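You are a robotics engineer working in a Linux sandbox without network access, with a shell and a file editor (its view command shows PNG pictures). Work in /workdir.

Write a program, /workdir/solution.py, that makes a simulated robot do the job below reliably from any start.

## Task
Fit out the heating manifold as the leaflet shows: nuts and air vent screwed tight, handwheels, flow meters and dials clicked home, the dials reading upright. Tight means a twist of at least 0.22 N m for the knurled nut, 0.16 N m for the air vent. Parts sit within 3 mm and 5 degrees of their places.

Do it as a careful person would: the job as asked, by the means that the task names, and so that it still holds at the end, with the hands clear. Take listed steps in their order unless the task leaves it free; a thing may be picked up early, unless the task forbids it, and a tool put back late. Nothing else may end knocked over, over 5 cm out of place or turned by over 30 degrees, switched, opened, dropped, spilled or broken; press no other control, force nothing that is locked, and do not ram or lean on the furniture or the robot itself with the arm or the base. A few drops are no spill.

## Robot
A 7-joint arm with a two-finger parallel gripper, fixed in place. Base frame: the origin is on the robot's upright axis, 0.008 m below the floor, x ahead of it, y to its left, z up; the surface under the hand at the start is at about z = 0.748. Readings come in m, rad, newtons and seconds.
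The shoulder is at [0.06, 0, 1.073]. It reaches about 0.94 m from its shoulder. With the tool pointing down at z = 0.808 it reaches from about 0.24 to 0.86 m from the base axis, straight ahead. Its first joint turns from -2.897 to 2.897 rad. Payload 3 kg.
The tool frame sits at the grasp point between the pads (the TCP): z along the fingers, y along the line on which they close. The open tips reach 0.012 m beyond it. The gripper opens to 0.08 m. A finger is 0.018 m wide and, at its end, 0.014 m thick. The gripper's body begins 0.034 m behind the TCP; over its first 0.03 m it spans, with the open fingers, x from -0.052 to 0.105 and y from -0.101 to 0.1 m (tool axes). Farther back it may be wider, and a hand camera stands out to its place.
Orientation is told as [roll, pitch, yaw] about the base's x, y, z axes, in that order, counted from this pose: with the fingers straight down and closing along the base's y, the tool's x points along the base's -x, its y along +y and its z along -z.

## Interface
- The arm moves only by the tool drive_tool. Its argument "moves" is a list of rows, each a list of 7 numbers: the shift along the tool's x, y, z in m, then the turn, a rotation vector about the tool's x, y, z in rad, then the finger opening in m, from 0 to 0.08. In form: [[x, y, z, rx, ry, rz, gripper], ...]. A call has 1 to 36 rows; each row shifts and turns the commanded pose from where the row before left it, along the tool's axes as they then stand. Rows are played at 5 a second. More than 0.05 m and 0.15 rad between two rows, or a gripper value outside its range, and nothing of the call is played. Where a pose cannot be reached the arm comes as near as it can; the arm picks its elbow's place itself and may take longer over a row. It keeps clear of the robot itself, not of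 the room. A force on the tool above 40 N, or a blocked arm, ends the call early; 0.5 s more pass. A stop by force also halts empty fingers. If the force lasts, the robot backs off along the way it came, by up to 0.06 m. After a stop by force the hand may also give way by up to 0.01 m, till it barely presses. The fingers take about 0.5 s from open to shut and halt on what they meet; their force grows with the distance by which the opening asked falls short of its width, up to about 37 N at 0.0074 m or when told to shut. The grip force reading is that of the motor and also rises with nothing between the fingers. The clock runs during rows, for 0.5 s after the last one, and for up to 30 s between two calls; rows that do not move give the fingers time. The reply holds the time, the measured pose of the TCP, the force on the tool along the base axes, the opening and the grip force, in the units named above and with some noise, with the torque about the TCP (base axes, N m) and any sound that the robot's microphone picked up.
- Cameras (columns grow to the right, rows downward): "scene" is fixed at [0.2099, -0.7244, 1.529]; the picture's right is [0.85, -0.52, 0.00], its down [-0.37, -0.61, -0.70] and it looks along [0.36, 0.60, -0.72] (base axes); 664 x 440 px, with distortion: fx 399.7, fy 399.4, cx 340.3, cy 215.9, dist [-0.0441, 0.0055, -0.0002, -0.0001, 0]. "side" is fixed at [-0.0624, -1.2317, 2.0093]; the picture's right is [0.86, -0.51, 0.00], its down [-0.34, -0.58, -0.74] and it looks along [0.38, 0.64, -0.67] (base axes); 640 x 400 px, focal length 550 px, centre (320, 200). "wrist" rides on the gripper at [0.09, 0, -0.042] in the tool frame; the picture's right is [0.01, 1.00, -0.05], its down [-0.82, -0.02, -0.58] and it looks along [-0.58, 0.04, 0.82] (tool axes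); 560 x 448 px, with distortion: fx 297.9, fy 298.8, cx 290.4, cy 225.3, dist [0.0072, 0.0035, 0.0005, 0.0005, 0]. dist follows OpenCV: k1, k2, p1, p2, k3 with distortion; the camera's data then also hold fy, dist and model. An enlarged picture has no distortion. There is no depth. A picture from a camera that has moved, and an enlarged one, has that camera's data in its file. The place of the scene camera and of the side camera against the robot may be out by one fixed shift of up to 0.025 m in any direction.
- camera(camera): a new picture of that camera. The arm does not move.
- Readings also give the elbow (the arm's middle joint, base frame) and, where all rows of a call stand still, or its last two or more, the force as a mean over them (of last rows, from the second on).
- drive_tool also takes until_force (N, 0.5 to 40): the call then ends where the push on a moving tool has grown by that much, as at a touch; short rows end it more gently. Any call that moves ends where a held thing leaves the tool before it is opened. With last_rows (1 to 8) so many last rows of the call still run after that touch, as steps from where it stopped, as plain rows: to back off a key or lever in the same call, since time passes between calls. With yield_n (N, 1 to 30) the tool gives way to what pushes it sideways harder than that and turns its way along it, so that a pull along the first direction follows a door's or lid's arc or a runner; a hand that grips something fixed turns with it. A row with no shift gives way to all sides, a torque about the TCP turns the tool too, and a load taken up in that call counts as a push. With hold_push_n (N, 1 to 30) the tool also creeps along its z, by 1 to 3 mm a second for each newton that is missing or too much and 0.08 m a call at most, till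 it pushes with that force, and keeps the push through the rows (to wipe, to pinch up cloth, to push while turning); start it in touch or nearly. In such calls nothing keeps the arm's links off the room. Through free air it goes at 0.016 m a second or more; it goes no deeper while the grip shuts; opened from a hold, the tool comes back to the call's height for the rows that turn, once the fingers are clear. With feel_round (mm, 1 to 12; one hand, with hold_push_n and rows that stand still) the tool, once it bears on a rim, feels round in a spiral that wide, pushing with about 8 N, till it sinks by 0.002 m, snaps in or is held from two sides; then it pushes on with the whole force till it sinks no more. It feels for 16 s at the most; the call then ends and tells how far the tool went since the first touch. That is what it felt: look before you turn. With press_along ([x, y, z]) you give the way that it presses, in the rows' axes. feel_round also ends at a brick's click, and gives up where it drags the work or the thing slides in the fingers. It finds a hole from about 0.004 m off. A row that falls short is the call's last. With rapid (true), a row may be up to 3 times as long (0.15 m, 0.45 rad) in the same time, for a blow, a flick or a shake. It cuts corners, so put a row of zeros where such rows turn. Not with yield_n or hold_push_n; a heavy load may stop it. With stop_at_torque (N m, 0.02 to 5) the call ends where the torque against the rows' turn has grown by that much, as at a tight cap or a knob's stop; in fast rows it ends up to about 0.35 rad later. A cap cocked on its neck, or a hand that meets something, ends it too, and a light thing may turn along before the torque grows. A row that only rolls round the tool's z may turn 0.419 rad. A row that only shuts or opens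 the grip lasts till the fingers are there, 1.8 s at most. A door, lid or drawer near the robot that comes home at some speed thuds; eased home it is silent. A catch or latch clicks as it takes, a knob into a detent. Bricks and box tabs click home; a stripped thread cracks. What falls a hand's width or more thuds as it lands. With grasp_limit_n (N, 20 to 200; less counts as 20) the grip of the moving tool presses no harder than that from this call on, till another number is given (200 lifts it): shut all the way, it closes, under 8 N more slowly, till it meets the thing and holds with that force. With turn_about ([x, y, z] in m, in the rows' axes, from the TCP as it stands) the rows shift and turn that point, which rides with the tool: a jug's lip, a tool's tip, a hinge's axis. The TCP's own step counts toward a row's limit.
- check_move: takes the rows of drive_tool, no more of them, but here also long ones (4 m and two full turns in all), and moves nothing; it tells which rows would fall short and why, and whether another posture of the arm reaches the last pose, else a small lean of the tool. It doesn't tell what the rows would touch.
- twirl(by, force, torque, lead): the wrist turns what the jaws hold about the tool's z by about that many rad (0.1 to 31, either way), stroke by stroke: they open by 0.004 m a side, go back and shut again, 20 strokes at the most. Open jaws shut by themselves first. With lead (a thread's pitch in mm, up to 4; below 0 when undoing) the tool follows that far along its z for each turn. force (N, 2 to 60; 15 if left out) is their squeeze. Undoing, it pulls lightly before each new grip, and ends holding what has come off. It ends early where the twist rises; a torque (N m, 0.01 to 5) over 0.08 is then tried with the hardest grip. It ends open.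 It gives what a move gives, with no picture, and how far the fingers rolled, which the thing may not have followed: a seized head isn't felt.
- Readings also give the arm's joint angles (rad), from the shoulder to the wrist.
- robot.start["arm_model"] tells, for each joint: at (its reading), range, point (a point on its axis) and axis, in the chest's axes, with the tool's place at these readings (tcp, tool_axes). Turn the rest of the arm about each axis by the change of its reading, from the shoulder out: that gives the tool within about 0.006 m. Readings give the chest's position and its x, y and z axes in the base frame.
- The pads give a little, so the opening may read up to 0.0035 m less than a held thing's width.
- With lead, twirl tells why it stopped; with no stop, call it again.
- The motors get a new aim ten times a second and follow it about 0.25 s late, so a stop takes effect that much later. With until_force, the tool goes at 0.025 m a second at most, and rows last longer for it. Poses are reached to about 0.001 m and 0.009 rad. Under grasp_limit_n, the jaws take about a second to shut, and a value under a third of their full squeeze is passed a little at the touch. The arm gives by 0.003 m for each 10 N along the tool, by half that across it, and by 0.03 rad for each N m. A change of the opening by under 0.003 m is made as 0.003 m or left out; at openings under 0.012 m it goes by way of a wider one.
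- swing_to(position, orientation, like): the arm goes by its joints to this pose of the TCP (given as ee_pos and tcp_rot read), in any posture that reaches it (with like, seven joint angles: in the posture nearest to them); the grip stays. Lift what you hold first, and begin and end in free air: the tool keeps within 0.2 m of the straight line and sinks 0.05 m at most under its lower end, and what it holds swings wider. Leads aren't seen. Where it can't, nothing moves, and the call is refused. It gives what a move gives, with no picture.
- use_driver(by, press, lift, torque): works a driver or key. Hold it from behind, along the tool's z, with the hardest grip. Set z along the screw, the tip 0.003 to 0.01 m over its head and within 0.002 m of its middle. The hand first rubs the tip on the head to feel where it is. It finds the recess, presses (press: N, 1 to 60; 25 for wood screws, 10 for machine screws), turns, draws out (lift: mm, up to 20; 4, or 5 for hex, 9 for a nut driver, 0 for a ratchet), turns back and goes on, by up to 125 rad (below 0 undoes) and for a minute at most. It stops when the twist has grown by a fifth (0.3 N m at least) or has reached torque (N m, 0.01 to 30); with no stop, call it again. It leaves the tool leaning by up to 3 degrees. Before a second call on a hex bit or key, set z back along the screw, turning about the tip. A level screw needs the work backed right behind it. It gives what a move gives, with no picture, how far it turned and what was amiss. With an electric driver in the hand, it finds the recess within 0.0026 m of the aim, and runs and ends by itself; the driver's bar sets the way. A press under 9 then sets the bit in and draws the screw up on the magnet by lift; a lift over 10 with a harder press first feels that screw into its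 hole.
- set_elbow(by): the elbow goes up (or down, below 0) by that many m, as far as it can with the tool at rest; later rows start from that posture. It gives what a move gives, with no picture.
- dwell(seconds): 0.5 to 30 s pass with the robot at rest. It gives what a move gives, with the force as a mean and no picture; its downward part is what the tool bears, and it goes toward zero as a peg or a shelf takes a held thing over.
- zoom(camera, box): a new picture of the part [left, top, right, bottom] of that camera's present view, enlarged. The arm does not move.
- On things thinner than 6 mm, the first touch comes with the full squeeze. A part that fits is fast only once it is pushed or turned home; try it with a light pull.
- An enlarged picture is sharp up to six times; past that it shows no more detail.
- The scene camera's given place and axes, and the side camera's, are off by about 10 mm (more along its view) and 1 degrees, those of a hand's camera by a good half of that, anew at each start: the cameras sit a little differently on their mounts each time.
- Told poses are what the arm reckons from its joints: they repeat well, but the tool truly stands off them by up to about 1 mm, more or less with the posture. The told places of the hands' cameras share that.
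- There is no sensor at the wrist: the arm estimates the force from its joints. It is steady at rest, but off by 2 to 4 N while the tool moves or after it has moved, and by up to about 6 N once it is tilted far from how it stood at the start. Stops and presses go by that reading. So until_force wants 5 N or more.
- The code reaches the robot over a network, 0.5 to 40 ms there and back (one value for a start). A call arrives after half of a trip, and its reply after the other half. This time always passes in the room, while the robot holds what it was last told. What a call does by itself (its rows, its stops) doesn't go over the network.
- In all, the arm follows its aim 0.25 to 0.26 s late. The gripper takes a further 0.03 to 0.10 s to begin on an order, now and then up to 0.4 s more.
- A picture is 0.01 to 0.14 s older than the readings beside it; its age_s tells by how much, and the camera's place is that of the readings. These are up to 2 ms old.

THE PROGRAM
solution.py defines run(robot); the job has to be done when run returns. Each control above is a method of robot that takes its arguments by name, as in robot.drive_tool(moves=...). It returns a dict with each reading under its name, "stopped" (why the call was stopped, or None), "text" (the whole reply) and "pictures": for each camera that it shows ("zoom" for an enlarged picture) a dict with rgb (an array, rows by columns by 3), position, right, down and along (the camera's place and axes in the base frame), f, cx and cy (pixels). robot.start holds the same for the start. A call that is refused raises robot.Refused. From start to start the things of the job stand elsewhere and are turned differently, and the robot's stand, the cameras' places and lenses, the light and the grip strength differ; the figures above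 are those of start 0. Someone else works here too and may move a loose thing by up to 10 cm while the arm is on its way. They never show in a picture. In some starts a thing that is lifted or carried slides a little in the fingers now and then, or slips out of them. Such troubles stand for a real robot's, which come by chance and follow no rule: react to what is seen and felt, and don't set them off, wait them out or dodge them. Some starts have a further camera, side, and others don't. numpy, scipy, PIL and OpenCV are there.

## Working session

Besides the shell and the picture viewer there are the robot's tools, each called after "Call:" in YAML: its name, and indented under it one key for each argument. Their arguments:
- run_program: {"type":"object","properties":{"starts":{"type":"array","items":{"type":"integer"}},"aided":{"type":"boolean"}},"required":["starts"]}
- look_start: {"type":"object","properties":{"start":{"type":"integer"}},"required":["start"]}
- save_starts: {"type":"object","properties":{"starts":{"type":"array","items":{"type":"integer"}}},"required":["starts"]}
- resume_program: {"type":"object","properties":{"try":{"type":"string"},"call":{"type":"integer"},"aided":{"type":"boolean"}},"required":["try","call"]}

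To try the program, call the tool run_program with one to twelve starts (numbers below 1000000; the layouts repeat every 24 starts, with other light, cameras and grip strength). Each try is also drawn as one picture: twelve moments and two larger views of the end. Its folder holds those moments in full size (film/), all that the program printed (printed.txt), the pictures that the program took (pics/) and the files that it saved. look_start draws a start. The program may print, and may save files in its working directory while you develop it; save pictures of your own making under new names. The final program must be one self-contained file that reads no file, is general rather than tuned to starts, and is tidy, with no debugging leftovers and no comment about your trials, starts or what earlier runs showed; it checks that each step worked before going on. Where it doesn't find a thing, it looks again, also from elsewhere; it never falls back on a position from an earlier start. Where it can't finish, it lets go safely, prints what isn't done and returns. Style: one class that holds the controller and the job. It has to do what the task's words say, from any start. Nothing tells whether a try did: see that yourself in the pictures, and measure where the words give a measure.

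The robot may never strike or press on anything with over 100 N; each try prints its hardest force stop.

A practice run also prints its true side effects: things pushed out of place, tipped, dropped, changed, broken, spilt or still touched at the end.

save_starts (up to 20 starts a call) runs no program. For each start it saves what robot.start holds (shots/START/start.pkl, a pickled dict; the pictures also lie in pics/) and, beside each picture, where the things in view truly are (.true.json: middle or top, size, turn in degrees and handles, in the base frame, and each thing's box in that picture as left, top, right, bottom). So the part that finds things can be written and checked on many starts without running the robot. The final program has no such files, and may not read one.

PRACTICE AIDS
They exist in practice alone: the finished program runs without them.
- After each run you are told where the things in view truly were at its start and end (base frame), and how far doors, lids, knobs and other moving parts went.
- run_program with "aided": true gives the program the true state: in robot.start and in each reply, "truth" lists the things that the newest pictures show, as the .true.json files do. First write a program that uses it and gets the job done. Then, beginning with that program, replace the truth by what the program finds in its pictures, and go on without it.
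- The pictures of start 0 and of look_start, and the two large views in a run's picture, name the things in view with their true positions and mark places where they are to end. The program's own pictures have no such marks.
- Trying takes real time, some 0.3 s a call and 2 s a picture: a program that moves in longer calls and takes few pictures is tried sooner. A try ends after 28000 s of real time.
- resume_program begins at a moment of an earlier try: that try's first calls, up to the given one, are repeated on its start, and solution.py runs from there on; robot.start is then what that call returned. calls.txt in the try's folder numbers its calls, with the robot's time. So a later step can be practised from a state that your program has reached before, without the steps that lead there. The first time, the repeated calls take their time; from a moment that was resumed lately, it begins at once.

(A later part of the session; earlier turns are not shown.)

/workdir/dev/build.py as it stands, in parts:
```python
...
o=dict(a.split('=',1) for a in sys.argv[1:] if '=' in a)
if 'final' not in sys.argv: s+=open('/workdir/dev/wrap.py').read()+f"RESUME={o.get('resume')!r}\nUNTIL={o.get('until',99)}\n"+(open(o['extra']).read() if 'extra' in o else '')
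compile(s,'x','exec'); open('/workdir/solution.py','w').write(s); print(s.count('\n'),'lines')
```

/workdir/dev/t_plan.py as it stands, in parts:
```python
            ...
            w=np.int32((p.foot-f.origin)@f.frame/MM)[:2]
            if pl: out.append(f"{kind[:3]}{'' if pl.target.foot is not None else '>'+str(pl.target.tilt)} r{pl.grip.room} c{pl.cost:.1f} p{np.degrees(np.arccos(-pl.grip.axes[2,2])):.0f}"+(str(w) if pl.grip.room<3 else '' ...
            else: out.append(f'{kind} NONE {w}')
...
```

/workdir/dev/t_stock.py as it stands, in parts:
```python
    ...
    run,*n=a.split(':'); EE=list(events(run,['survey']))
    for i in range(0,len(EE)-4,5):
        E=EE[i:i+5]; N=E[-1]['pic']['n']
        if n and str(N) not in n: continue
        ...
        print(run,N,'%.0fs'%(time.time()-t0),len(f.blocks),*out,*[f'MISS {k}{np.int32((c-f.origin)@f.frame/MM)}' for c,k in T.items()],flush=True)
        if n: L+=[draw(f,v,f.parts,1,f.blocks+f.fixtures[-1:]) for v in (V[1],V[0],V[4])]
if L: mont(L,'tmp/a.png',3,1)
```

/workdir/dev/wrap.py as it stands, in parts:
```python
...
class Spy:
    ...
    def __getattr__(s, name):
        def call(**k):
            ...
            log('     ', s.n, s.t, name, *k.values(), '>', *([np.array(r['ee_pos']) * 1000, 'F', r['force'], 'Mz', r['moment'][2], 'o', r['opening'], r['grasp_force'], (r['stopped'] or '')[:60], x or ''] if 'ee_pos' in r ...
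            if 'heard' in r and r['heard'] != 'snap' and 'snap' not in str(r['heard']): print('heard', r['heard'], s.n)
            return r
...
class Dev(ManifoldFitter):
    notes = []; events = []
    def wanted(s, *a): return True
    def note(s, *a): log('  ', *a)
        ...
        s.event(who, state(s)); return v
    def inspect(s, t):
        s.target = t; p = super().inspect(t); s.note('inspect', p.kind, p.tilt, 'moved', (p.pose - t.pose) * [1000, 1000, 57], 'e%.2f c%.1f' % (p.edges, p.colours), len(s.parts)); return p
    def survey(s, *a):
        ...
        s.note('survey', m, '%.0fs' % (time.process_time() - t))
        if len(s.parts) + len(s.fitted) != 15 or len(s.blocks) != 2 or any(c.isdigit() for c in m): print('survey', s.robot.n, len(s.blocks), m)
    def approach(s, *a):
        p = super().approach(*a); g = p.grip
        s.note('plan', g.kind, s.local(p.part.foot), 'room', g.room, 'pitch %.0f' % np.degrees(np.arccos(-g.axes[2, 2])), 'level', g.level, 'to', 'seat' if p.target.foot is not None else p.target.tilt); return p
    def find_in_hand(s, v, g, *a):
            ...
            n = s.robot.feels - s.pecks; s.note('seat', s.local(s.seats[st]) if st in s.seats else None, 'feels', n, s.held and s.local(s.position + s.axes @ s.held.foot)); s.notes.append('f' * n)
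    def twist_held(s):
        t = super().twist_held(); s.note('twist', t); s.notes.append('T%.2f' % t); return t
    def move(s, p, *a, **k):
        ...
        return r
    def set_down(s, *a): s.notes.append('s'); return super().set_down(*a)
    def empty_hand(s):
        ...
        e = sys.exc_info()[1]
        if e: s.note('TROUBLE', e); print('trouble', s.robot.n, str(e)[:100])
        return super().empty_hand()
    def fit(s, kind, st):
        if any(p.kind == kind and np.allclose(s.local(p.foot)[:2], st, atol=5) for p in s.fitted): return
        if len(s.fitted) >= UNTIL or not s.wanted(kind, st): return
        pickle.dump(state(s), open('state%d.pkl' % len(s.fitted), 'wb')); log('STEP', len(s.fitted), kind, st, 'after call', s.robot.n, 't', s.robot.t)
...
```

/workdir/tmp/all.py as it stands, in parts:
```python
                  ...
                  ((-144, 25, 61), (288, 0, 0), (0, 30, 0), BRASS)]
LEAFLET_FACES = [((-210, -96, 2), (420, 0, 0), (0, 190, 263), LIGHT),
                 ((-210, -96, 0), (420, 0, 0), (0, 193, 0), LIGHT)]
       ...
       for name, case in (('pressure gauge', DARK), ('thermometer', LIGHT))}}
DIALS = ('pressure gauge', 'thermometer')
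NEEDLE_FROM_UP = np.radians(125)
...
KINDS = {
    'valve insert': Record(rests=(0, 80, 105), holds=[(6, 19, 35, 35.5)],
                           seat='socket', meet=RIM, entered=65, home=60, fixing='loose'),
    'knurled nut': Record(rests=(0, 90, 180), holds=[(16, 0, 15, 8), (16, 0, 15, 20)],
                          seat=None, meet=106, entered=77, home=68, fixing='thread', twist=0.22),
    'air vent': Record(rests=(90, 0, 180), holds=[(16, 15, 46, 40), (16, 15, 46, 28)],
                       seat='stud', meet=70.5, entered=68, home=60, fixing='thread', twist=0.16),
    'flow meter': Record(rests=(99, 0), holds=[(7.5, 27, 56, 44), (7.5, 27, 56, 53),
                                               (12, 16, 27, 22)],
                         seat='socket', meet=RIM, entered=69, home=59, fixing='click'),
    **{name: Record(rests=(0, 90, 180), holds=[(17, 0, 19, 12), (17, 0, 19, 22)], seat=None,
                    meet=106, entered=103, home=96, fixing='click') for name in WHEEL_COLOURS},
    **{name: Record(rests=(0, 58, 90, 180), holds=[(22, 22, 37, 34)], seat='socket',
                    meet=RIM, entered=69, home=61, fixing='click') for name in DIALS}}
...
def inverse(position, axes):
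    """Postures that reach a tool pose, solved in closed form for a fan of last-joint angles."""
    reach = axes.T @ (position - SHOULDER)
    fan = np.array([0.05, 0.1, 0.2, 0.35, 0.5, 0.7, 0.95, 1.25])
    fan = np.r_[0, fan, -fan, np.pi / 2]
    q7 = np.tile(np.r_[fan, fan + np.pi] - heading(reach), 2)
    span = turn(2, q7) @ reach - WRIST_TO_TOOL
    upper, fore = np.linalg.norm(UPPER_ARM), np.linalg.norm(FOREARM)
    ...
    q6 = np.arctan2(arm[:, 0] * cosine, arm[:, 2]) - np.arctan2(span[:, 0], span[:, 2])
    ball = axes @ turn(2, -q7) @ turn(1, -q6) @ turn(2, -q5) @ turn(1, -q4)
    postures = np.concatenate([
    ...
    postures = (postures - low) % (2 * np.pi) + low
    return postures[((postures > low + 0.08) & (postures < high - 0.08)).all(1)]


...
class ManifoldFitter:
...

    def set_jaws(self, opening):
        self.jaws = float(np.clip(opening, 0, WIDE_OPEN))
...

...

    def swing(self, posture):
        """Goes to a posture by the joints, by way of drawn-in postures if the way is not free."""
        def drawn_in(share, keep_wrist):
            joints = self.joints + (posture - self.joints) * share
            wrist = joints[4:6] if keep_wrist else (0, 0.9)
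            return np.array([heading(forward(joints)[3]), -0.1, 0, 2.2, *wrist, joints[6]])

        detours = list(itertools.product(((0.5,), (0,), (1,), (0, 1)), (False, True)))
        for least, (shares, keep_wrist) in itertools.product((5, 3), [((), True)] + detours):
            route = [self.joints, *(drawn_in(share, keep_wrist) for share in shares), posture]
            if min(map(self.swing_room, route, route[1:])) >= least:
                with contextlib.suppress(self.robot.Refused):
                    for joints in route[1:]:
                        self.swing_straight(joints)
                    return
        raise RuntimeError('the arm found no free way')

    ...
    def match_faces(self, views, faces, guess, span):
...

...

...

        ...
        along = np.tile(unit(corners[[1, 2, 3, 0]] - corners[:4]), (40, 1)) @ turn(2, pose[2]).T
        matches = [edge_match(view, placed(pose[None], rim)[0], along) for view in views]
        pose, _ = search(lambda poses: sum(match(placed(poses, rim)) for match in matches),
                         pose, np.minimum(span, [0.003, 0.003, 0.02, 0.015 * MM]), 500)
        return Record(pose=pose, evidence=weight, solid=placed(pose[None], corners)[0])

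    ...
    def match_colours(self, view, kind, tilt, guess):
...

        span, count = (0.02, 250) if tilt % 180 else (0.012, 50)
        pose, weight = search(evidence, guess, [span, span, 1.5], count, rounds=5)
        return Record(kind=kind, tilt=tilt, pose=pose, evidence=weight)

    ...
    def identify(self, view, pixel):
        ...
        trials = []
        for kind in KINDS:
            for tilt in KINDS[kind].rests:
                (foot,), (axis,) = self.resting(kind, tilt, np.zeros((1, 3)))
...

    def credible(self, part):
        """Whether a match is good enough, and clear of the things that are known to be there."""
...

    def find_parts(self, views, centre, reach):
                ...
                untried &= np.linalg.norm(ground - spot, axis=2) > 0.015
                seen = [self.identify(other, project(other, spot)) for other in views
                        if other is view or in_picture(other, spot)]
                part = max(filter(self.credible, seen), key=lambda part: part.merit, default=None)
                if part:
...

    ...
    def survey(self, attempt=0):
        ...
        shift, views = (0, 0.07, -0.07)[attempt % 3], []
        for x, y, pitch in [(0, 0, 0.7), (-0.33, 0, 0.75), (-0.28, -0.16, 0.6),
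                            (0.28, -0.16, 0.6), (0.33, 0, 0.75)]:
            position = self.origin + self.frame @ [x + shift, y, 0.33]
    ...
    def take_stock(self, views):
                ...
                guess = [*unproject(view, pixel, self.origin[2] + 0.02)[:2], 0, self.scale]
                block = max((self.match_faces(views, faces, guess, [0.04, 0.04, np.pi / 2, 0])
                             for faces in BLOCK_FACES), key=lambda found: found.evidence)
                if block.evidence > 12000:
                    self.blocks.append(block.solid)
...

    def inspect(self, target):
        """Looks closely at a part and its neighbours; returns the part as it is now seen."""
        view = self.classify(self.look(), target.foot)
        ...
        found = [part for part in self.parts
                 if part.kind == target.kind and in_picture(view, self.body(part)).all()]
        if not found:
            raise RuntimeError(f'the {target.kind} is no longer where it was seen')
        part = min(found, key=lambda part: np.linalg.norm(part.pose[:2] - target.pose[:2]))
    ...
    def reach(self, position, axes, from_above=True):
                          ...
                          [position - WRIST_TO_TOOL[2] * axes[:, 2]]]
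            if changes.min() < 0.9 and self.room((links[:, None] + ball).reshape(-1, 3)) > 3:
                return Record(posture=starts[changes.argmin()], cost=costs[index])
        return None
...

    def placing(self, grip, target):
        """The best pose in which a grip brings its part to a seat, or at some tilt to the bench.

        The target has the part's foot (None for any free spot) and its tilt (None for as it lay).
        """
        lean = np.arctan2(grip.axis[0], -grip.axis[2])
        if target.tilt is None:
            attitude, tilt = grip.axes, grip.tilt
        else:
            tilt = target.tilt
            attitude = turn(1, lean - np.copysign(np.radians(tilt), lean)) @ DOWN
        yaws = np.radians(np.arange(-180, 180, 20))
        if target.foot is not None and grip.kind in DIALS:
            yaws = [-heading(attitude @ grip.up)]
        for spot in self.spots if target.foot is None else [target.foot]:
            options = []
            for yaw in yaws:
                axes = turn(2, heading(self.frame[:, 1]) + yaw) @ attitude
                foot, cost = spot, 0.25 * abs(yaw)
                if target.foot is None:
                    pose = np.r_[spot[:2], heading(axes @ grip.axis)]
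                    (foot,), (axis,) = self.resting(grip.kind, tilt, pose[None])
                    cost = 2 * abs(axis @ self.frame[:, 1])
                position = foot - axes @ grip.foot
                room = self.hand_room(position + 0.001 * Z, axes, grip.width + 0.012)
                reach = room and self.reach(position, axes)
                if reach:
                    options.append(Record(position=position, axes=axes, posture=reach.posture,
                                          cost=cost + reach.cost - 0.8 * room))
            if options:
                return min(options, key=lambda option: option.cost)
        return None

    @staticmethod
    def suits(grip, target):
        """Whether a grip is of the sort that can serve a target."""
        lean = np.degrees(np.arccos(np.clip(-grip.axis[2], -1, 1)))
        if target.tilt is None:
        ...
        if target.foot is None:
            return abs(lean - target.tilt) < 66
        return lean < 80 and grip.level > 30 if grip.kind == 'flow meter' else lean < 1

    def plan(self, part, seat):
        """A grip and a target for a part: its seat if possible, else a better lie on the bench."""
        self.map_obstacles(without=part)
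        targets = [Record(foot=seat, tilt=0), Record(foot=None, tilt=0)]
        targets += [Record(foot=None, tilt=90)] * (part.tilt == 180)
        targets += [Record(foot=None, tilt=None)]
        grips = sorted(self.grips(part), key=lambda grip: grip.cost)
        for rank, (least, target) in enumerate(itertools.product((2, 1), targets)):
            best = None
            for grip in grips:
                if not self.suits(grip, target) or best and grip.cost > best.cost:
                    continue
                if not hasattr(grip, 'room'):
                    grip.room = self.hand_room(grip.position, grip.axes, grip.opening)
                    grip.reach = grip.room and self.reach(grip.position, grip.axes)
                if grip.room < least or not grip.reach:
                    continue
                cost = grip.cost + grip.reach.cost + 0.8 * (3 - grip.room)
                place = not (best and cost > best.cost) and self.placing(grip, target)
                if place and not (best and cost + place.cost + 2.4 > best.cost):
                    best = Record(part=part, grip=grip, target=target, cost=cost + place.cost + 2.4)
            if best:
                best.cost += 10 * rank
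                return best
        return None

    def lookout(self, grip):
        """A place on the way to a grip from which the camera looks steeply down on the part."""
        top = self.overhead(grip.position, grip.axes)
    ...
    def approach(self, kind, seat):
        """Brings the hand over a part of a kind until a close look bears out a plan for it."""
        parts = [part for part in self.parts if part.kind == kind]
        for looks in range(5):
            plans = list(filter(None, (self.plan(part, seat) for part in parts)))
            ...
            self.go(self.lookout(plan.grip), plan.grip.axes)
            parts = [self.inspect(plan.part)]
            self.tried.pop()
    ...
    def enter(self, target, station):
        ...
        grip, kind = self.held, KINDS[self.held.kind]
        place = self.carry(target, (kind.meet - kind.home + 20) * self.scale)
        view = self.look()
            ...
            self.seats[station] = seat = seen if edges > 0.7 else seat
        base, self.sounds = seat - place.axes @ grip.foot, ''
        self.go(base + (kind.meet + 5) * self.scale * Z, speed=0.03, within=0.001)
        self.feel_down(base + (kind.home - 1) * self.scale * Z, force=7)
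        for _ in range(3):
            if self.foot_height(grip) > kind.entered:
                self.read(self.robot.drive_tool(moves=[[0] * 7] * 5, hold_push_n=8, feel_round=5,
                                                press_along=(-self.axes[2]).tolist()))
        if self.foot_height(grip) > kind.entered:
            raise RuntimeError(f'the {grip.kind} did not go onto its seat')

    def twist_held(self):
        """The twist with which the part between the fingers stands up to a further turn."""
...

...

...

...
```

```bash
cd /workdir && python - <<'E'
exec(open('/workdir/dev/ed.py').read())
rep("(0, 190, 263), LIGHT)","(0, 160, 261), LIGHT)")
rep('''        matches = [edge_match(view, placed(pose[None], rim)[0], along) for view in views]
        pose, _ = search(lambda poses: sum(match(placed(poses, rim)) for match in matches),
                         pose, np.minimum(span, [0.003, 0.003, 0.02, 0.015 * MM]), 500)''','''        matches = [edge_match(view, placed(pose[None], rim)[0], along) for view in views]
        doubt = 0.02 * np.abs(first[0]).max() * MM
        pose, _ = search(lambda poses: sum(match(placed(poses, rim)) for match in matches),
                         pose, np.minimum(span, [doubt, doubt, 0.02, 0.03 * MM]), 1000)''')
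rep('''        span, count = (0.02, 250) if tilt % 180 else (0.012, 50)
        pose, weight = search(evidence, guess, [span, span, 1.5], count, rounds=5)''','''        pose, weight = search(evidence, guess, [0.02, 0.02, 1.5], 250 if tilt % 180 else 100, 5)''')
rep('''        for kind in KINDS:
            for tilt in KINDS[kind].rests:''','''        for kind in filter(self.wanted, KINDS):
            for tilt in KINDS[kind].rests:''')
meth('credible','''
    def wanted(self, kind):
        """How many parts of a kind are still to be fitted."""
        return KINDS[kind].count - sum(part.kind == kind for part in self.fitted)

    def stands_alone(self, solid):
        """Whether a solid lies mostly clear of the things that are known to be there."""
        own, *others = (cv2.convexHull(np.float32(points[:, :2] / MM)) for points in
                        [solid, *map(self.body, self.parts), *self.fixtures, *self.blocks])
        overlap = sum(max(cv2.intersectConvexConvex(own, other)[0], 0) for other in others)
        return overlap < 0.35 * cv2.contourArea(own)

    def credible(self, part):
        return (part.evidence > 400 and part.colours > 1.5 and part.edges > 0.7
                and self.stands_alone(self.body(part)))
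''')
rep("if block.evidence > 12000:","if block.evidence > 12000 and self.stands_alone(block.solid):")
rep('''                seen = [self.identify(other, project(other, spot)) for other in views
                        if other is view or in_picture(other, spot)]
''','''                seen = [self.identify(view, pixel)]
                middle = self.body(seen[0]).mean(0)
                around = middle + box_points([(-30, 30, -30, 30, 0, 0)], 6) * MM
                seen += [self.identify(other, project(other, middle)) for other in views
                         if other is not view and (odds_at(other, around, BENCH) != 0).mean() > 0.6]
''')
rep("Record(rests=(0, 80, 105),","Record(count=3, rests=(0, 80, 105),")
rep("""'knurled nut': Record(rests=(0, 90, 180),""","""'knurled nut': Record(count=3, rests=(0, 90, 180),""")
rep("Record(rests=(90, 0, 180),","Record(count=1, rests=(90, 0, 180),")
rep("""Record(rests=(99, 0), holds=[(7.5, 27, 56, 44), (7.5, 27, 56, 53),
                                               (12, 16, 27, 22)],""","""Record(count=3, rests=(99, 0),
                         holds=[(7.5, 27, 56, 44), (7.5, 27, 56, 53), (12, 16, 27, 22)],""")
rep("""Record(rests=(0, 90, 180), holds=[(17, 0, 19, 12), (17, 0, 19, 22)], seat=None,
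                    meet=106, entered=103,""","""Record(count=1, rests=(0, 90, 180), holds=[(17, 0, 19, 12), (17, 0, 19, 22)],
                    seat=None, meet=106, entered=101,""")
rep("""home=96, fixing='click') for name in WHEEL_COLOURS},""","""home=96, fixing='click')
       for name in WHEEL_COLOURS},""")
rep("Record(rests=(0, 58, 90, 180),","Record(count=1, rests=(0, 58, 90, 180),")
rep("entered=69","entered=67",2)
rep("entered=65","entered=67")
# postures and routes
rep('''    return postures[((postures > low + 0.08) & (postures < high - 0.08)).all(1)]''','''    return postures[((postures > low + 0.08) & (postures < high - 0.08)).all(1)
                    & (np.abs(postures[:, 2]) < 1.1) & (np.abs(postures[:, 4]) < 1.7)]''')
rep('"""Postures that reach a tool pose, solved in closed form for a fan of last-joint angles."""','"""Elbow-up postures that reach a tool pose, solved for a fan of angles of the last joint."""')
meth('swing','''
    def swing(self, posture):
        """Goes to a posture by the joints, by a higher or nearer way if the direct one is tight."""
        for least, detour in itertools.product((5, 4, 3), range(6)):
            start, middle = self.joints, (self.joints + posture) / 2
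            lift = np.array([0, -0.3, 0, 0, 0, 0, 0])
            near = np.array([heading(forward(middle)[3]), -0.1, 0, 2.2, 0, 0.9, middle[6]])
            stops = [[], [middle + lift / 2], [middle + lift], [near], [start + lift, posture + lift],
                     [start + lift, near, posture + lift]][detour] + [posture]
            if min(map(self.swing_room, [start] + stops, stops)) >= least:
                with contextlib.suppress(self.robot.Refused):
                    for joints in stops:
                        self.swing_straight(joints)
                    return
        raise RuntimeError('the arm found no free way')
''')
rep('''            if changes.min() < 0.9 and self.room((links[:, None] + ball).reshape(-1, 3)) > 3:
                return Record(posture=starts[changes.argmin()], cost=costs[index])''','''            if changes.min() < 0.9 and self.room((links[:, None] + ball).reshape(-1, 3)) > 3:
                return Record(posture=starts[changes.argmin()], cost=costs[index])''')
meth('placing','''
    def placing(self, grip, target):
        """The best pose in which a grip brings its part to a seat, or at some tilt to the bench.

        A target has the part's foot (None for any free spot), its tilt (None for as it lay) and
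        the degrees by which it may fall short of that tilt, to tip the rest of the way by itself.
        """
        lean = np.arctan2(grip.axis[0], -grip.axis[2])
        if target.tilt is None:
            attitude, tilt = grip.axes, grip.tilt
        else:
            tilt = target.tilt + target.short
            attitude = turn(1, lean - np.copysign(np.radians(tilt), lean)) @ DOWN
        yaws = np.radians(np.arange(-180, 180, 20))
        if target.foot is not None and grip.kind in DIALS:
            yaws = [-heading(attitude @ grip.up)]
        for spot in self.spots if target.foot is None else [target.foot]:
            options = []
            for yaw in yaws:
                axes = turn(2, heading(self.frame[:, 1]) + yaw) @ attitude
                foot, cost = spot, 0.25 * abs(yaw)
                if target.foot is None:
                    pose = np.r_[spot[:2], heading(axes @ grip.axis)]
                    (foot,), (axis,) = self.resting(grip.kind, tilt, pose[None])
                    cost = 2 * abs(axis @ self.frame[:, 1])
                position = foot - axes @ grip.foot
                if position[2] + (self.hand_points @ axes[2]).min() < self.origin[2] + 0.002:
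                    return None
                room = self.hand_room(position + 0.001 * Z, axes, grip.width + 0.012)
                reach = room and self.reach(position, axes)
                if reach:
                    options.append(Record(position=position, axes=axes, posture=reach.posture,
                                          cost=cost + reach.cost + 0.8 * (3 - room)))
            if options:
                return min(options, key=lambda option: option.cost)
        return None
''')
rep("return abs(lean - target.tilt) < 66","return abs(lean - target.tilt - target.short) < 76")
meth('plan','''
    def plan(self, part, seat):
        """A grip and a target for a part: its seat if possible, else a better lie on the bench."""
        self.map_obstacles(without=part)
        targets = [Record(foot=seat, tilt=0, short=0)]
        targets += [Record(foot=None, tilt=90 * (part.tilt == 180), short=short)
                    for short in ((0, 5, 10, 15) if part.tilt else (0,))]
        targets += [Record(foot=None, tilt=None, short=0)]
        grips = sorted(self.grips(part), key=lambda grip: grip.cost)
        for least, target in itertools.product((2, 1), targets):
            best = None
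            for grip in grips:
                if not self.suits(grip, target) or best and grip.cost > best.cost:
                    continue
                if not hasattr(grip, 'room'):
                    grip.room = self.hand_room(grip.position, grip.axes, grip.opening)
                    grip.reach = grip.room and self.reach(grip.position, grip.axes)
                if grip.room < least or not grip.reach:
                    continue
                cost = grip.cost + grip.reach.cost + 0.8 * (3 - grip.room)
                place = not (best and cost > best.cost) and self.placing(grip, target)
                if place and not (best and cost + place.cost > best.cost):
                    best = Record(part=part, grip=grip, target=target, cost=cost + place.cost)
            if best:
                best.cost += 10 * (target.foot is None) + 20 * (least == 1)
                return best
        return None
''')
meth('set_down','''
    def set_down(self, target):
        """Puts the held part on a free spot of the bench, at a target's tilt or else as it lay."""
        grip = self.held
        place = self.carry(target, 0.025)
        self.feel_down(place.position - 0.004 * Z, force=6)
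        axis = self.axes @ grip.axis
        middle = self.position + self.axes @ grip.foot + axis * middle_of(grip.kind) * self.scale
        tilt = grip.tilt if target.tilt is None else target.tilt
        pose = np.r_[middle[:2], heading(axis)]
        (foot,), (axis,) = self.resting(grip.kind, tilt, pose[None])
        self.parts.append(Record(kind=grip.kind, tilt=tilt, pose=pose, foot=foot, axis=axis))
        self.release()
''')
rep("self.set_down(plan.target.tilt)","self.set_down(plan.target)")
rep("self.set_down(None)","self.set_down(Record(foot=None, tilt=None, short=0))")
rep('''        base, self.sounds = seat - place.axes @ grip.foot, ''
        self.go(base + (kind.meet + 5) * self.scale * Z, speed=0.03, within=0.001)
        self.feel_down(base + (kind.home - 1) * self.scale * Z, force=7)
        for _ in range(3):
            if self.foot_height(grip) > kind.entered:
                self.read(self.robot.drive_tool(moves=[[0] * 7] * 5, hold_push_n=8, feel_round=5,
                                                press_along=(-self.axes[2]).tolist()))
        if self.foot_height(grip) > kind.entered:
            raise RuntimeError(f'the {grip.kind} did not go onto its seat')
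''','''        base, self.sounds = seat - place.axes @ grip.foot, ''
        for aside in (0, 0.003, -0.003):
            start = base + unit(np.cross(place.axes[:, 1], Z)) * aside
            self.go(start + (kind.meet + 10) * self.scale * Z, place.axes, 0.03, within=0.001)
            self.feel_down(start + (kind.home - 1) * self.scale * Z, force=7)
            for felt in range(4):
                if felt:
                    self.feel_round()
                off = np.linalg.norm((self.position - start)[:2])
                # A part that has slid in the fingers reads high, but the seat keeps it in place.
                allowance = 4 if felt and off < 0.002 else 0
                if off < 0.0065 and self.foot_height(grip) < kind.entered + allowance:
                    return
                if off > 0.004:
                    break
            self.go(np.r_[self.position[:2], base[2] + (kind.meet + 10) * self.scale], speed=0.03)
        raise RuntimeError(f'the {grip.kind} did not go onto its seat')
''')
rep("(kind.meet - kind.home + 20)","(kind.meet - kind.home + 22)")
rep('''    def set_jaws(self, opening):''','''    def feel_round(self):
        self.read(self.robot.drive_tool(moves=[[0] * 6 + [self.jaws]] * 5, hold_push_n=8,
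                                        feel_round=5, press_along=(-self.axes[2]).tolist()))

    def set_jaws(self, opening):''')
meth('twist_held','''
    def withstands(self, twist):
        """Whether the part between the open fingers stands up to a twist before they slip."""
        self.move(self.aim[0], self.aim[1] @ turn(2, -0.8 if self.joints[6] > 0 else 0))
        for _ in range(6):
            turned = self.robot.drive_tool(moves=[[0] * 7] * 2 + [[0, 0, 0, 0, 0, 0.02, 0]] * 5)
            if turned['moment'][2] - self.set_jaws(self.jaws)['moment'][2] > twist:
                return True
        return False
''')
meth('screw_tight','''
    def screw_tight(self):
        """Turns the held part until the twist has risen, and checks that it ran down first."""
        grip, kind, self.held = self.held, KINDS[self.held.kind], None
        level = self.origin[2] + (kind.home + kind.holds[0][3] + 2) * self.scale
        position = np.r_[(self.position + self.axes @ grip.foot)[:2], level]
        rolled, tight = 0, False
        self.set_jaws(grip.width + 0.012)
        for by in (17, 10, 6, 6, 6, 6, 6):
            self.go(position, turn(2, heading(-self.axes[:, 0])) @ DOWN, speed=0.03)
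            reply = self.read(self.robot.twirl(by=by, force=25, torque=SCREW_TWIST, lead=1.5))
            rolled += reply['fingers rolled']
            tight = ('twist' in str(reply['stopped'])
                     or rolled > 24 and self.withstands(1.15 * kind.twist))
            if tight or reply['stopped']:
                break
        self.set_jaws(self.jaws)
        self.rise()
        if not tight or rolled < 10:
            raise RuntimeError(f'the {grip.kind} did not screw down tight')
''')
rep("for _ in range(12):\n            try:","for _ in range(30):\n            try:")
rep("if mishaps == 6:","if mishaps == 12:")
rep('''        parts = [part for part in self.parts if part.kind == kind]
''','''        kinds = [part.kind for part in self.parts]
        parts = ([part for part in self.parts if part.kind == kind]
                 or [part for part in self.parts if kinds.count(part.kind) > self.wanted(part.kind)])
''')
rep("self.inspect(plan.part)]","self.inspect(plan.part, kind)]")
rep("def inspect(self, target):","def inspect(self, target, kind):")
rep("returns the part as it is now seen.","returns the nearest one of a kind.")
rep("if part.kind == target.kind and in_picture","if part.kind == kind and in_picture")
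rep("f'the {target.kind} is no longer where it was seen'","f'the {kind} is not where it was thought to be'")
s=open('/workdir/dev/wrap.py').read()
s=s.replace("s.wanted(","s.asked(").replace("def wanted(","def asked(").replace("def inspect(s, t):\n        s.target = t; p = super().inspect(t);","def inspect(s, t, k):\n        s.target = t; p = super().inspect(t, k);")
s=s.replace("""    def twist_held(s):
        t = super().twist_held(); s.note('twist', t); s.notes.append('T%.2f' % t); return t""","""    def withstands(s, *a):
        t = super().withstands(*a); s.note('twist', t); s.notes.append('+' if t else '-'); return t""")
s=s.replace("else p.target.tilt); return p","else (p.target.tilt, p.target.short)); return p")
s=s.replace("            if 'heard' in r and r['heard'] != 'snap' and 'snap' not in str(r['heard']): print","            if 'heard' in r and r['heard'] not in ('snap', 'thud'): print")
s=s.replace("""if len(s.parts) + len(s.fitted) != 15 or len(s.blocks) != 2 or any(c.isdigit() for c in m): print('survey', s.robot.n, len(s.blocks), m)""","""odd = {k[:3]: n for k in KINDS if (n := sum(p.kind == k for p in s.parts) - s.wanted(k))}
        if odd or len(s.blocks) != 2: print('survey', s.robot.n, len(s.blocks), odd)""")
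s=s.replace("""if e: s.note('TROUBLE', e); print('trouble', s.robot.n, str(e)[:100])""","""if e:
            s.note('TROUBLE', e, s.local(s.position))
            if 'slipped' in str(e): s.notes.append('(slip %d)' % s.robot.n)
            else: print('trouble', s.robot.n, str(e)[:100])""")
open('/workdir/dev/wrap.py','w').write(s)
E
cat > dev/t_rest.py <<'E'
exec(open('/workdir/dev/load.py').read())
f=ManifoldFitter(Record(start=reading([.5,0,1],DOWN,.08))); f.__dict__.update(pickle.load(open(f'tmp/world{sys.argv[1]}.pkl','rb'))); f.parts=[]; rs=np.random.default_rng(1)
for kind in ['valve insert','knurled nut','air vent','blue handwheel','flow meter','thermometer']:
    if kind=='flow meter': f.fitted=[Record(kind=k,foot=f.on_manifold([x,REAR,96]),axis=Z) for k,x in zip(WHEEL_COLOURS,CIRCUITS)]
    seat=f.on_manifold([{'air vent':VENT_X,'thermometer':DIAL_X}.get(kind,0),FRONT if kind[0] in 'ft' else REAR,KINDS[kind].home])
    for tilt in KINDS[kind].rests:
        out=[]; t0=time.time()
        for k in range(4 if tilt%180 else 1):
            pose=np.r_[f.on_manifold([rs.uniform(-300,300),-190,0])[:2],k*1.57]; (ft,),(ax,)=f.resting(kind,tilt,pose[None]); p=Record(kind=kind,tilt=tilt,pose=pose,foot=ft,axis=ax); f.parts=[p]
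            pl=f.plan(p,seat)
            out.append(f"{'seat' if pl.target.foot is not None else (pl.target.tilt,pl.target.short)} c{pl.cost%10:.1f} p{np.degrees(np.arccos(-pl.grip.axes[2,2])):.0f}" if pl else 'NONE')
        print(kind[:5],tilt,'%.0fs'%((time.time()-t0)/len(out)),' | '.join(out),flush=True)
E
python dev/t_rest.py 9 & python dev/t_stock.py 015_start0 015_start4 015_start5:295 >/tmp/o2; wait; cat /tmp/o2
```

```text
valve 0 0s seat c0.2 p0
valve 80 0s (0, 0) c2.1 p20 | (0, 0) c2.2 p40 | (0, 0) c1.0 p15 | (0, 0) c3.5 p17
valve 105 0s (None, 0) c0.8 p5 | (None, 0) c0.7 p0 | (None, 0) c1.1 p5 | (None, 0) c0.8 p5
knurl 0 0s seat c0.1 p0
knurl 90 0s (None, 0) c0.5 p0 | (0, 15) c5.1 p21 | (0, 15) c4.4 p20 | (0, 5) c2.6 p30
knurl 180 2s (90, 10) c3.8 p30
air v 90 0s (0, 15) c3.7 p41 | (0, 0) c2.3 p50 | (0, 0) c3.2 p20 | (0, 0) c2.5 p20
air v 0 0s seat c0.1 p0
air v 180 2s (90, 5) c2.3 p35
blue  0 0s seat c0.2 p0
blue  90 0s (None, 0) c0.5 p5 | (0, 5) c3.5 p31 | (0, 10) c3.1 p21 | (0, 5) c3.0 p31
blue  180 2s (90, 10) c2.6 p25
flow  99 0s seat c6.8 p36 | seat c4.0 p40 | seat c5.3 p25 | (0, 10) c3.7 p17
flow  0 0s seat c0.0 p0
therm 0 0s seat c0.1 p0
therm 58 0s (0, 0) c0.5 p20 | (0, 0) c3.0 p7 | (0, 0) c0.0 p0 | (0, 0) c1.1 p0
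therm 90 0s (0, 15) c3.0 p40 | (0, 10) c4.2 p17 | (0, 0) c4.1 p25 | (0, 0) c2.6 p25
therm 180 1s (90, 5) c2.1 p30
015_start0 36 39s 2
015_start0 83 36s 2 val105[-353  -76] 2452 c3.7 e0.99;
015_start0 130 33s 2 FALSE the0[-198  -88] 7274 c5.0 e1.07; val105[-366 -168] 2415 c3.7 e0.96; MISS pressure gauge[-200  -89   19]
015_start0 235 28s 2 val105[ 241 -267] 2498 c3.8 e0.92;
015_start4 35 44s 2 FALSE air90[-433   74] 4458 c3.0 e0.80;
015_start4 165 30s 2
015_start5 295 22s 2 yel180[305 -69] 4993 c4.7 e1.33; FALSE pre58[ 111 -194] 1698 c4.3 e0.84; MISS thermometer[ 140 -188   19]
```

```bash
cd /workdir && cat > /tmp/q.py <<'E'
exec(open('/workdir/dev/load.py').read())
f=ManifoldFitter(Record(start=reading([.5,0,1],DOWN,.08))); f.__dict__.update(pickle.load(open(f'tmp/world9.pkl','rb'))); f.parts=[]
kind,tilt='valve insert',105
pose=np.r_[f.on_manifold([0,-190,0])[:2],1.57]; (ft,),(ax,)=f.resting(kind,tilt,pose[None]); p=Record(kind=kind,tilt=tilt,pose=pose,foot=ft,axis=ax); f.map_obstacles()
for g in f.grips(p):
    if abs(g.axes[2,1])<.01 and g.opening-g.width>.01 and f.hand_room(g.position,g.axes,g.opening)>1 and abs(g.axis[1])<.5:
        lean=np.degrees(np.arctan2(g.axis[0],-g.axis[2]))
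        if abs(lean)<96: print('%.0f'%lean,g.foot*1000,[bool(f.placing(g,Record(foot=None,tilt=0,short=s))) for s in (0,5,10,15,20)])
E
python /tmp/q.py; python dev/t_stock.py 015_start4:35
```

```text
-95 [31.02  0.    6.93] [False, False, False, False, False]
-90 [30.16  0.   10.13] [False, False, False, False, False]
-85 [29.01  0.   13.12] [False, False, False, False, False]
-80 [27.62  0.   15.9 ] [False, False, False, False, False]
-65 [22.38  0.   22.73] [False, False, False, False, False]
-60 [20.4   0.   24.51] [False, False, False, False, True]
-55 [18.37  0.   26.04] [False, False, False, True, True]
80 [-27.62  -0.    15.9 ] [False, False, False, True, True]
85 [-29.01  -0.    13.12] [False, False, False, False, True]
90 [-30.16  -0.    10.13] [False, False, False, False, False]
95 [-31.02  -0.     6.93] [False, False, False, False, False]
015_start4 35 43s 2 FALSE air90[-433   74] 4458 c3.0 e0.80;
```

View /workdir/tmp/a.png

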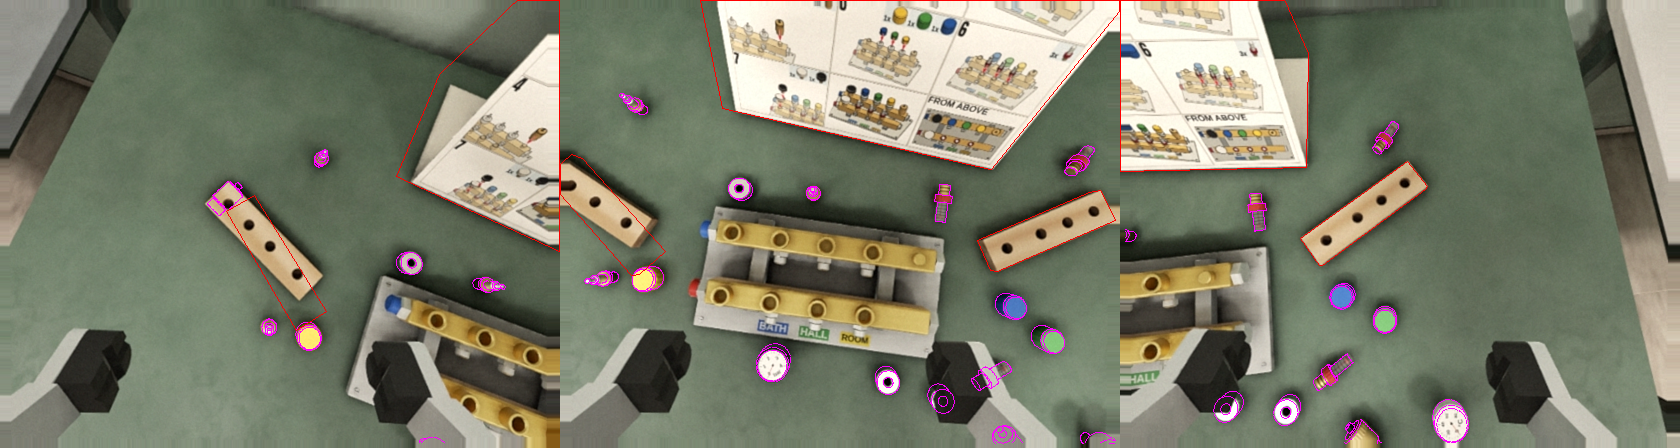

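```bash
cd /workdir && python - <<'E'
exec(open('/workdir/dev/ed.py').read())
rep("[0.04, 0.04, np.pi / 2, 0]","[0.09, 0.09, np.pi / 2, 0]")
rep("""        return lean < 80 and grip.level > 30 if grip.kind == 'flow meter' else lean < 1""","""        return lean < 81 and grip.level > 30 if grip.kind in SLENDER else lean < 1""")
rep("DIALS = (","SLENDER = ('valve insert', 'flow meter')    # these go into a socket from a leaning hand too\nDIALS = (")
E
sed -i 's/for s in (0,5,10,15,20)\])/for s in (0,5,10,15,20)],f.reach(g.position,g.axes))/' /tmp/q.py; python /tmp/q.py; python dev/t_rest.py 9 | head -3;  python dev/t_rest.py 4 | head -6; python dev/t_stock.py 015_start4:35
```

```text
-95 [31.02  0.    6.93] [False, False, False, False, False] namespace(posture=array([-0.23, -0.18,  0.03,  2.65, -0.28,  0.65, -1.55]), cost=np.float64(0.3841996970782162))
-90 [30.16  0.   10.13] [False, False, False, False, False] namespace(posture=array([ 0.04, -0.18, -0.22,  2.65, -0.48,  0.68, -1.37]), cost=np.float64(0.43017844164507135))
-85 [29.01  0.   13.12] [False, False, False, False, False] namespace(posture=array([ 0.41, -0.2 , -0.57,  2.63, -0.7 ,  0.75, -1.19]), cost=np.float64(0.5408859095669134))
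-80 [27.62  0.   15.9 ] [False, False, False, False, False] namespace(posture=array([-0.05, -0.16, -0.07,  2.64, -0.7 ,  0.73, -1.15]), cost=np.float64(0.6081218107911721))
-65 [22.38  0.   22.73] [False, False, False, False, False] None
-60 [20.4   0.   24.51] [False, False, False, False, True] None
-55 [18.37  0.   26.04] [False, False, False, True, True] None
80 [-27.62  -0.    15.9 ] [False, False, False, True, True] namespace(posture=array([-0.05, -0.16, -0.07,  2.64, -0.7 ,  0.73,  1.99]), cost=np.float64(0.6957413119768898))
85 [-29.01  -0.    13.12] [False, False, False, False, True] namespace(posture=array([ 0.41, -0.2 , -0.57,  2.63, -0.7 ,  0.75,  1.96]), cost=np.float64(0.6737751938431215))
90 [-30.16  -0.    10.13] [False, False, False, False, False] namespace(posture=array([ 0.04, -0.18, -0.22,  2.65, -0.48,  0.68,  1.77]), cost=np.float64(0.6109581740151754))
95 [-31.02  -0.     6.93] [False, False, False, False, False] namespace(posture=array([-0.23, -0.18,  0.03,  2.65, -0.28,  0.65,  1.59]), cost=np.float64(0.49931794631723836))
valve 0 0s seat c0.2 p10
valve 80 0s seat c2.5 p30 | seat c3.0 p40 | seat c2.6 p30 | seat c5.2 p21
valve 105 0s (None, 0) c0.8 p5 | (None, 0) c0.7 p0 | (None, 0) c1.1 p5 | (None, 0) c0.8 p5
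valve 0 0s seat c0.3 p5
valve 80 0s seat c1.5 p20 | seat c2.5 p25 | seat c3.9 p10 | seat c4.2 p15
valve 105 0s (None, 0) c1.0 p5 | seat c6.2 p40 | (0, 15) c3.6 p20 | seat c6.2 p40
knurl 0 0s seat c0.0 p0
knurl 90 0s (0, 15) c4.6 p41 | (0, 15) c4.4 p29 | (0, 15) c3.1 p17 | (0, 5) c2.9 p30
knurl 180 3s (90, 10) c3.3 p50
015_start4 35 37s 2Traceback (most recent call last):
  File "/workdir/dev/t_rest.py", line 12, in <module>
    print(kind[:5],tilt,'%.0fs'%((time.time()-t0)/len(out)),' | '.join(out),flush=True)
    ~~~~~^^^^^^^^^^^^^^^^^^^^^^^^^^^^^^^^^^^^^^^^^^^^^^^^^^^^^^^^^^^^^^^^^^^^^^^^^^^^^^
BrokenPipeError: [Errno 32] Broken pipe
Exception ignored on flushing sys.stdout:
BrokenPipeError: [Errno 32] Broken pipe
Traceback (most recent call last):
  File "/workdir/dev/t_rest.py", line 12, in <module>
    print(kind[:5],tilt,'%.0fs'%((time.time()-t0)/len(out)),' | '.join(out),flush=True)
    ~~~~~^^^^^^^^^^^^^^^^^^^^^^^^^^^^^^^^^^^^^^^^^^^^^^^^^^^^^^^^^^^^^^^^^^^^^^^^^^^^^^
BrokenPipeError: [Errno 32] Broken pipe
Exception ignored on flushing sys.stdout:
BrokenPipeError: [Errno 32] Broken pipe
```

```bash
cd /workdir && python - <<'E'
exec(open('/workdir/dev/ed.py').read())
rep('''    fan = np.array([0.05, 0.1, 0.2, 0.35, 0.5, 0.7, 0.95, 1.25])
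    fan = np.r_[0, fan, -fan, np.pi / 2]
    q7 = np.tile(np.r_[fan, fan + np.pi] - heading(reach), 2)
''','''    q7 = np.tile(np.radians(np.arange(0, 360, 2)) - heading(reach), 2)
''')
rep('''    ball = axes @ turn(2, -q7)''','''    q4, q5, q6, q7 = np.array([q4, q5, q6, q7])[:, np.abs(q5) < 1.7]
    ball = axes @ turn(2, -q7)''')
rep('''                    & (np.abs(postures[:, 2]) < 1.1) & (np.abs(postures[:, 4]) < 1.7)]''','''                    & (np.abs(postures[:, 2]) < 1.1)]''')
rep("foot, cost = spot, 0.25 * abs(yaw)","foot, cost = spot, 0.25 * abs(yaw) + min(10 * abs(lean), 1)")
E
cat > /tmp/q.py <<'E'
exec(open('/workdir/dev/load.py').read())
f=ManifoldFitter(Record(start=reading([.5,0,1],DOWN,.08))); f.__dict__.update(pickle.load(open(f'tmp/world{sys.argv[1]}.pkl','rb'))); f.parts=[]; f.map_obstacles(); spot=f.spots[0]; print(spot,np.hypot(*spot[:2]))
t0=time.time(); [inverse(np.array([.5,0,.8]),DOWN) for _ in range(100)]; print('ik ms',(time.time()-t0)*10)
for kind,tilt in (('valve insert',105),('knurled nut',90),('blue handwheel',90),('air vent',90),('thermometer',90),('flow meter',99)):
    if kind=='flow meter': f.fitted=[Record(kind=k,foot=f.on_manifold([x,REAR,96]),axis=Z) for k,x in zip(WHEEL_COLOURS,CIRCUITS)]
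    seat=f.on_manifold([{'air vent':VENT_X,'thermometer':DIAL_X}.get(kind,0),FRONT if kind[0] in 'ft' else REAR,KINDS[kind].home]); out=[]
    for h in range(-180,180,30):
        pose=np.r_[spot[:2],heading(spot)+np.radians(h)]; (ft,),(ax,)=f.resting(kind,tilt,pose[None]); p=Record(kind=kind,tilt=tilt,pose=pose,foot=ft,axis=ax); f.parts=[p]; pl=f.plan(p,seat)
        out.append('%5s'%('S%.0f'%pl.cost if pl.target.foot is not None else '-' if pl.target.tilt is None else '%d/%.0f'%(pl.target.short,pl.cost%10)))
    print(kind[:5],*out,flush=True)
E
python /tmp/q.py 9 >/tmp/o2 & python /tmp/q.py 7; wait; cat /tmp/o2
```

```text
[0.34 0.37 0.74] 0.5016998882907765
ik ms 0.2640700340270996
valve  15/4  15/3    S6    S6    S5    S5    S5    S5    S5    S6    S6  15/3
knurl  15/4  10/5   5/3   5/3   5/4   5/3   5/3   5/3   5/3  10/3  10/3  10/4
blue   10/4   5/5   5/3   5/3   5/4   5/3   5/2   5/3   5/3   5/5   5/5   5/5
air v   0/3   0/3   0/2   0/2   0/2   0/1   0/1   0/2   0/2   0/2   0/2   0/3
therm   5/3   0/3   0/2   0/2   0/2   0/2   0/1   0/2   0/2   0/2   0/2   0/3
flow    5/4    S8    S5    S5    S7    S4    S4    S4    S5    S7    S6    S8
[0.45 0.22 0.75] 0.49998914165780334
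ik ms 0.2542757987976074
valve     -  15/5    S6    S6    S5    S5    S5    S5    S5    S6    S6  15/5
knurl  15/5  10/5   5/3   5/3   5/3   5/3   5/2   5/3   5/4  10/3   5/4  10/4
blue   10/5  10/4   5/3   5/3   5/2   5/2   5/2   5/3   5/3  10/2   5/3  10/4
air v   0/4   0/3   0/2   0/2   0/2   0/1   0/1   0/2   0/2   0/2   0/2   0/3
therm   0/5   0/3   0/2   0/2   0/2   0/2   0/1   0/2   0/3   0/3   0/2   0/3
flow    5/4    S8    S5    S4    S4    S4    S4    S4    S4    S4    S5    S8
```

```bash
cd /workdir && python - <<'E'
exec(open('/workdir/dev/ed.py').read())
rep("cost = 2 * abs(axis @ self.frame[:, 1])","cost = 1 - axis @ unit(spot * [1, 1, 0]) if target.tilt != 0 else 0")
rep("""(-0.28, -0.16, 0.6),
                            (0.28, -0.16, 0.6), (0.33, 0, 0.75)]""","""(-0.32, -0.16, 0.6),
                            (0, -0.18, 0.6), (0.32, -0.16, 0.6), (0.33, 0, 0.75)]""")
s=open('dev/t_stock.py').read()
s=s.replace("for i in range(0,len(EE)-4,5):\n        E=EE[i:i+5]","K=5 if int(run[:3])<16 else 6\n    for i in range(0,len(EE)-K+1,K):\n        E=EE[i:i+K]").replace("(V[1],V[0],V[4])","(V if len(sys.argv)==2 else (V[1],V[0],V[-1]))")
open('dev/t_stock.py','w').write(s)
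s=open('dev/t_plan.py').read()
s=s.replace("            if pl: out.append","            if pl and pl.cost<6: pass\n            elif pl: out.append")
open('dev/t_plan.py','w').write(s)
E
python dev/t_plan.py 0 1 2 3 4 5 >/tmp/o2 & python dev/t_plan.py 6 7 8 9 10 11; wait; cat /tmp/o2; python dev/build.py
```

```text
6 0.7s knu>0 r2 c11.8 p15[-241  127] | air>None r1 c36.1 p22[448 139] | gre>0 r2 c13.0 p35[204 -16] | flo r2 c9.5 p26[431 -75] | pre>0 r3 c12.5 p40
7 0.7s air>0 r3 c13.5 p25 | flo>0 r3 c12.8 p15 | flo>None r2 c13.0 p15[192 138]
8 0.7s knu>0 r3 c10.7 p15 | air>0 r3 c11.5 p20 | flo r2 c6.4 p40[302 -85] | pressure gauge NONE [ 35 101]
9 0.4s air>0 r3 c12.3 p50 | flo>None r2 c12.1 p5[ -9 142] | flo>None r2 c12.6 p0[115 159] | flo>None r3 c12.2 p10
10 0.9s knu>0 r3 c11.8 p30 | air>0 r2 c13.0 p13[ 284 -109] | yel>0 r3 c11.6 p25 | flo>None r2 c12.6 p5[123 105] | pre>0 r2 c11.4 p20[-328  198] | the>0 r2 c11.9 p5[-26 141]
11 1.8s knurled nut NONE [ -8 114] | air>0 r2 c12.9 p25[481  20] | gre>0 r3 c11.9 p20 | flo r3 c6.9 p20 | flo r2 c8.4 p26[ 261 -119] | flo>0 r2 c13.2 p15[310   0]
0 0.7s knu>0 r3 c11.9 p30 | air>0 r2 c14.3 p22[ 316 -100] | flo>None r3 c11.3 p0 | flo>None r1 c33.9 p15[ 77 159]
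1 1.1s flo r2 c7.1 p22[129 188] | flo>None r3 c13.3 p31 | flo>None r2 c14.2 p25[397 186]
2 1.4s air>0 r3 c11.9 p15 | blu>0 r1 c33.4 p10[-94 104] | flow meter NONE [375 175] | the>0 r3 c11.1 p15
3 1.6s knu>0 r2 c12.2 p10[-71 142] | air>0 r3 c12.2 p25 | yel>0 r3 c12.0 p25 | flo>None r3 c12.7 p30 | flo>None r1 c36.0 p10[ 66 136] | pre>0 r3 c11.7 p35
4 1.3s knu>0 r2 c12.4 p15[-137  103] | air>0 r2 c14.4 p25[ 302 -211] | flo>None r2 c11.9 p15[160 152] | flo>None r2 c13.7 p9[345 199] | pre>0 r3 c10.4 p5
5 0.9s air>0 r2 c13.3 p45[427 214] | flo>None r2 c12.7 p5[359  27] | flo>None r2 c13.9 p25[193 184]
1392 lines
```

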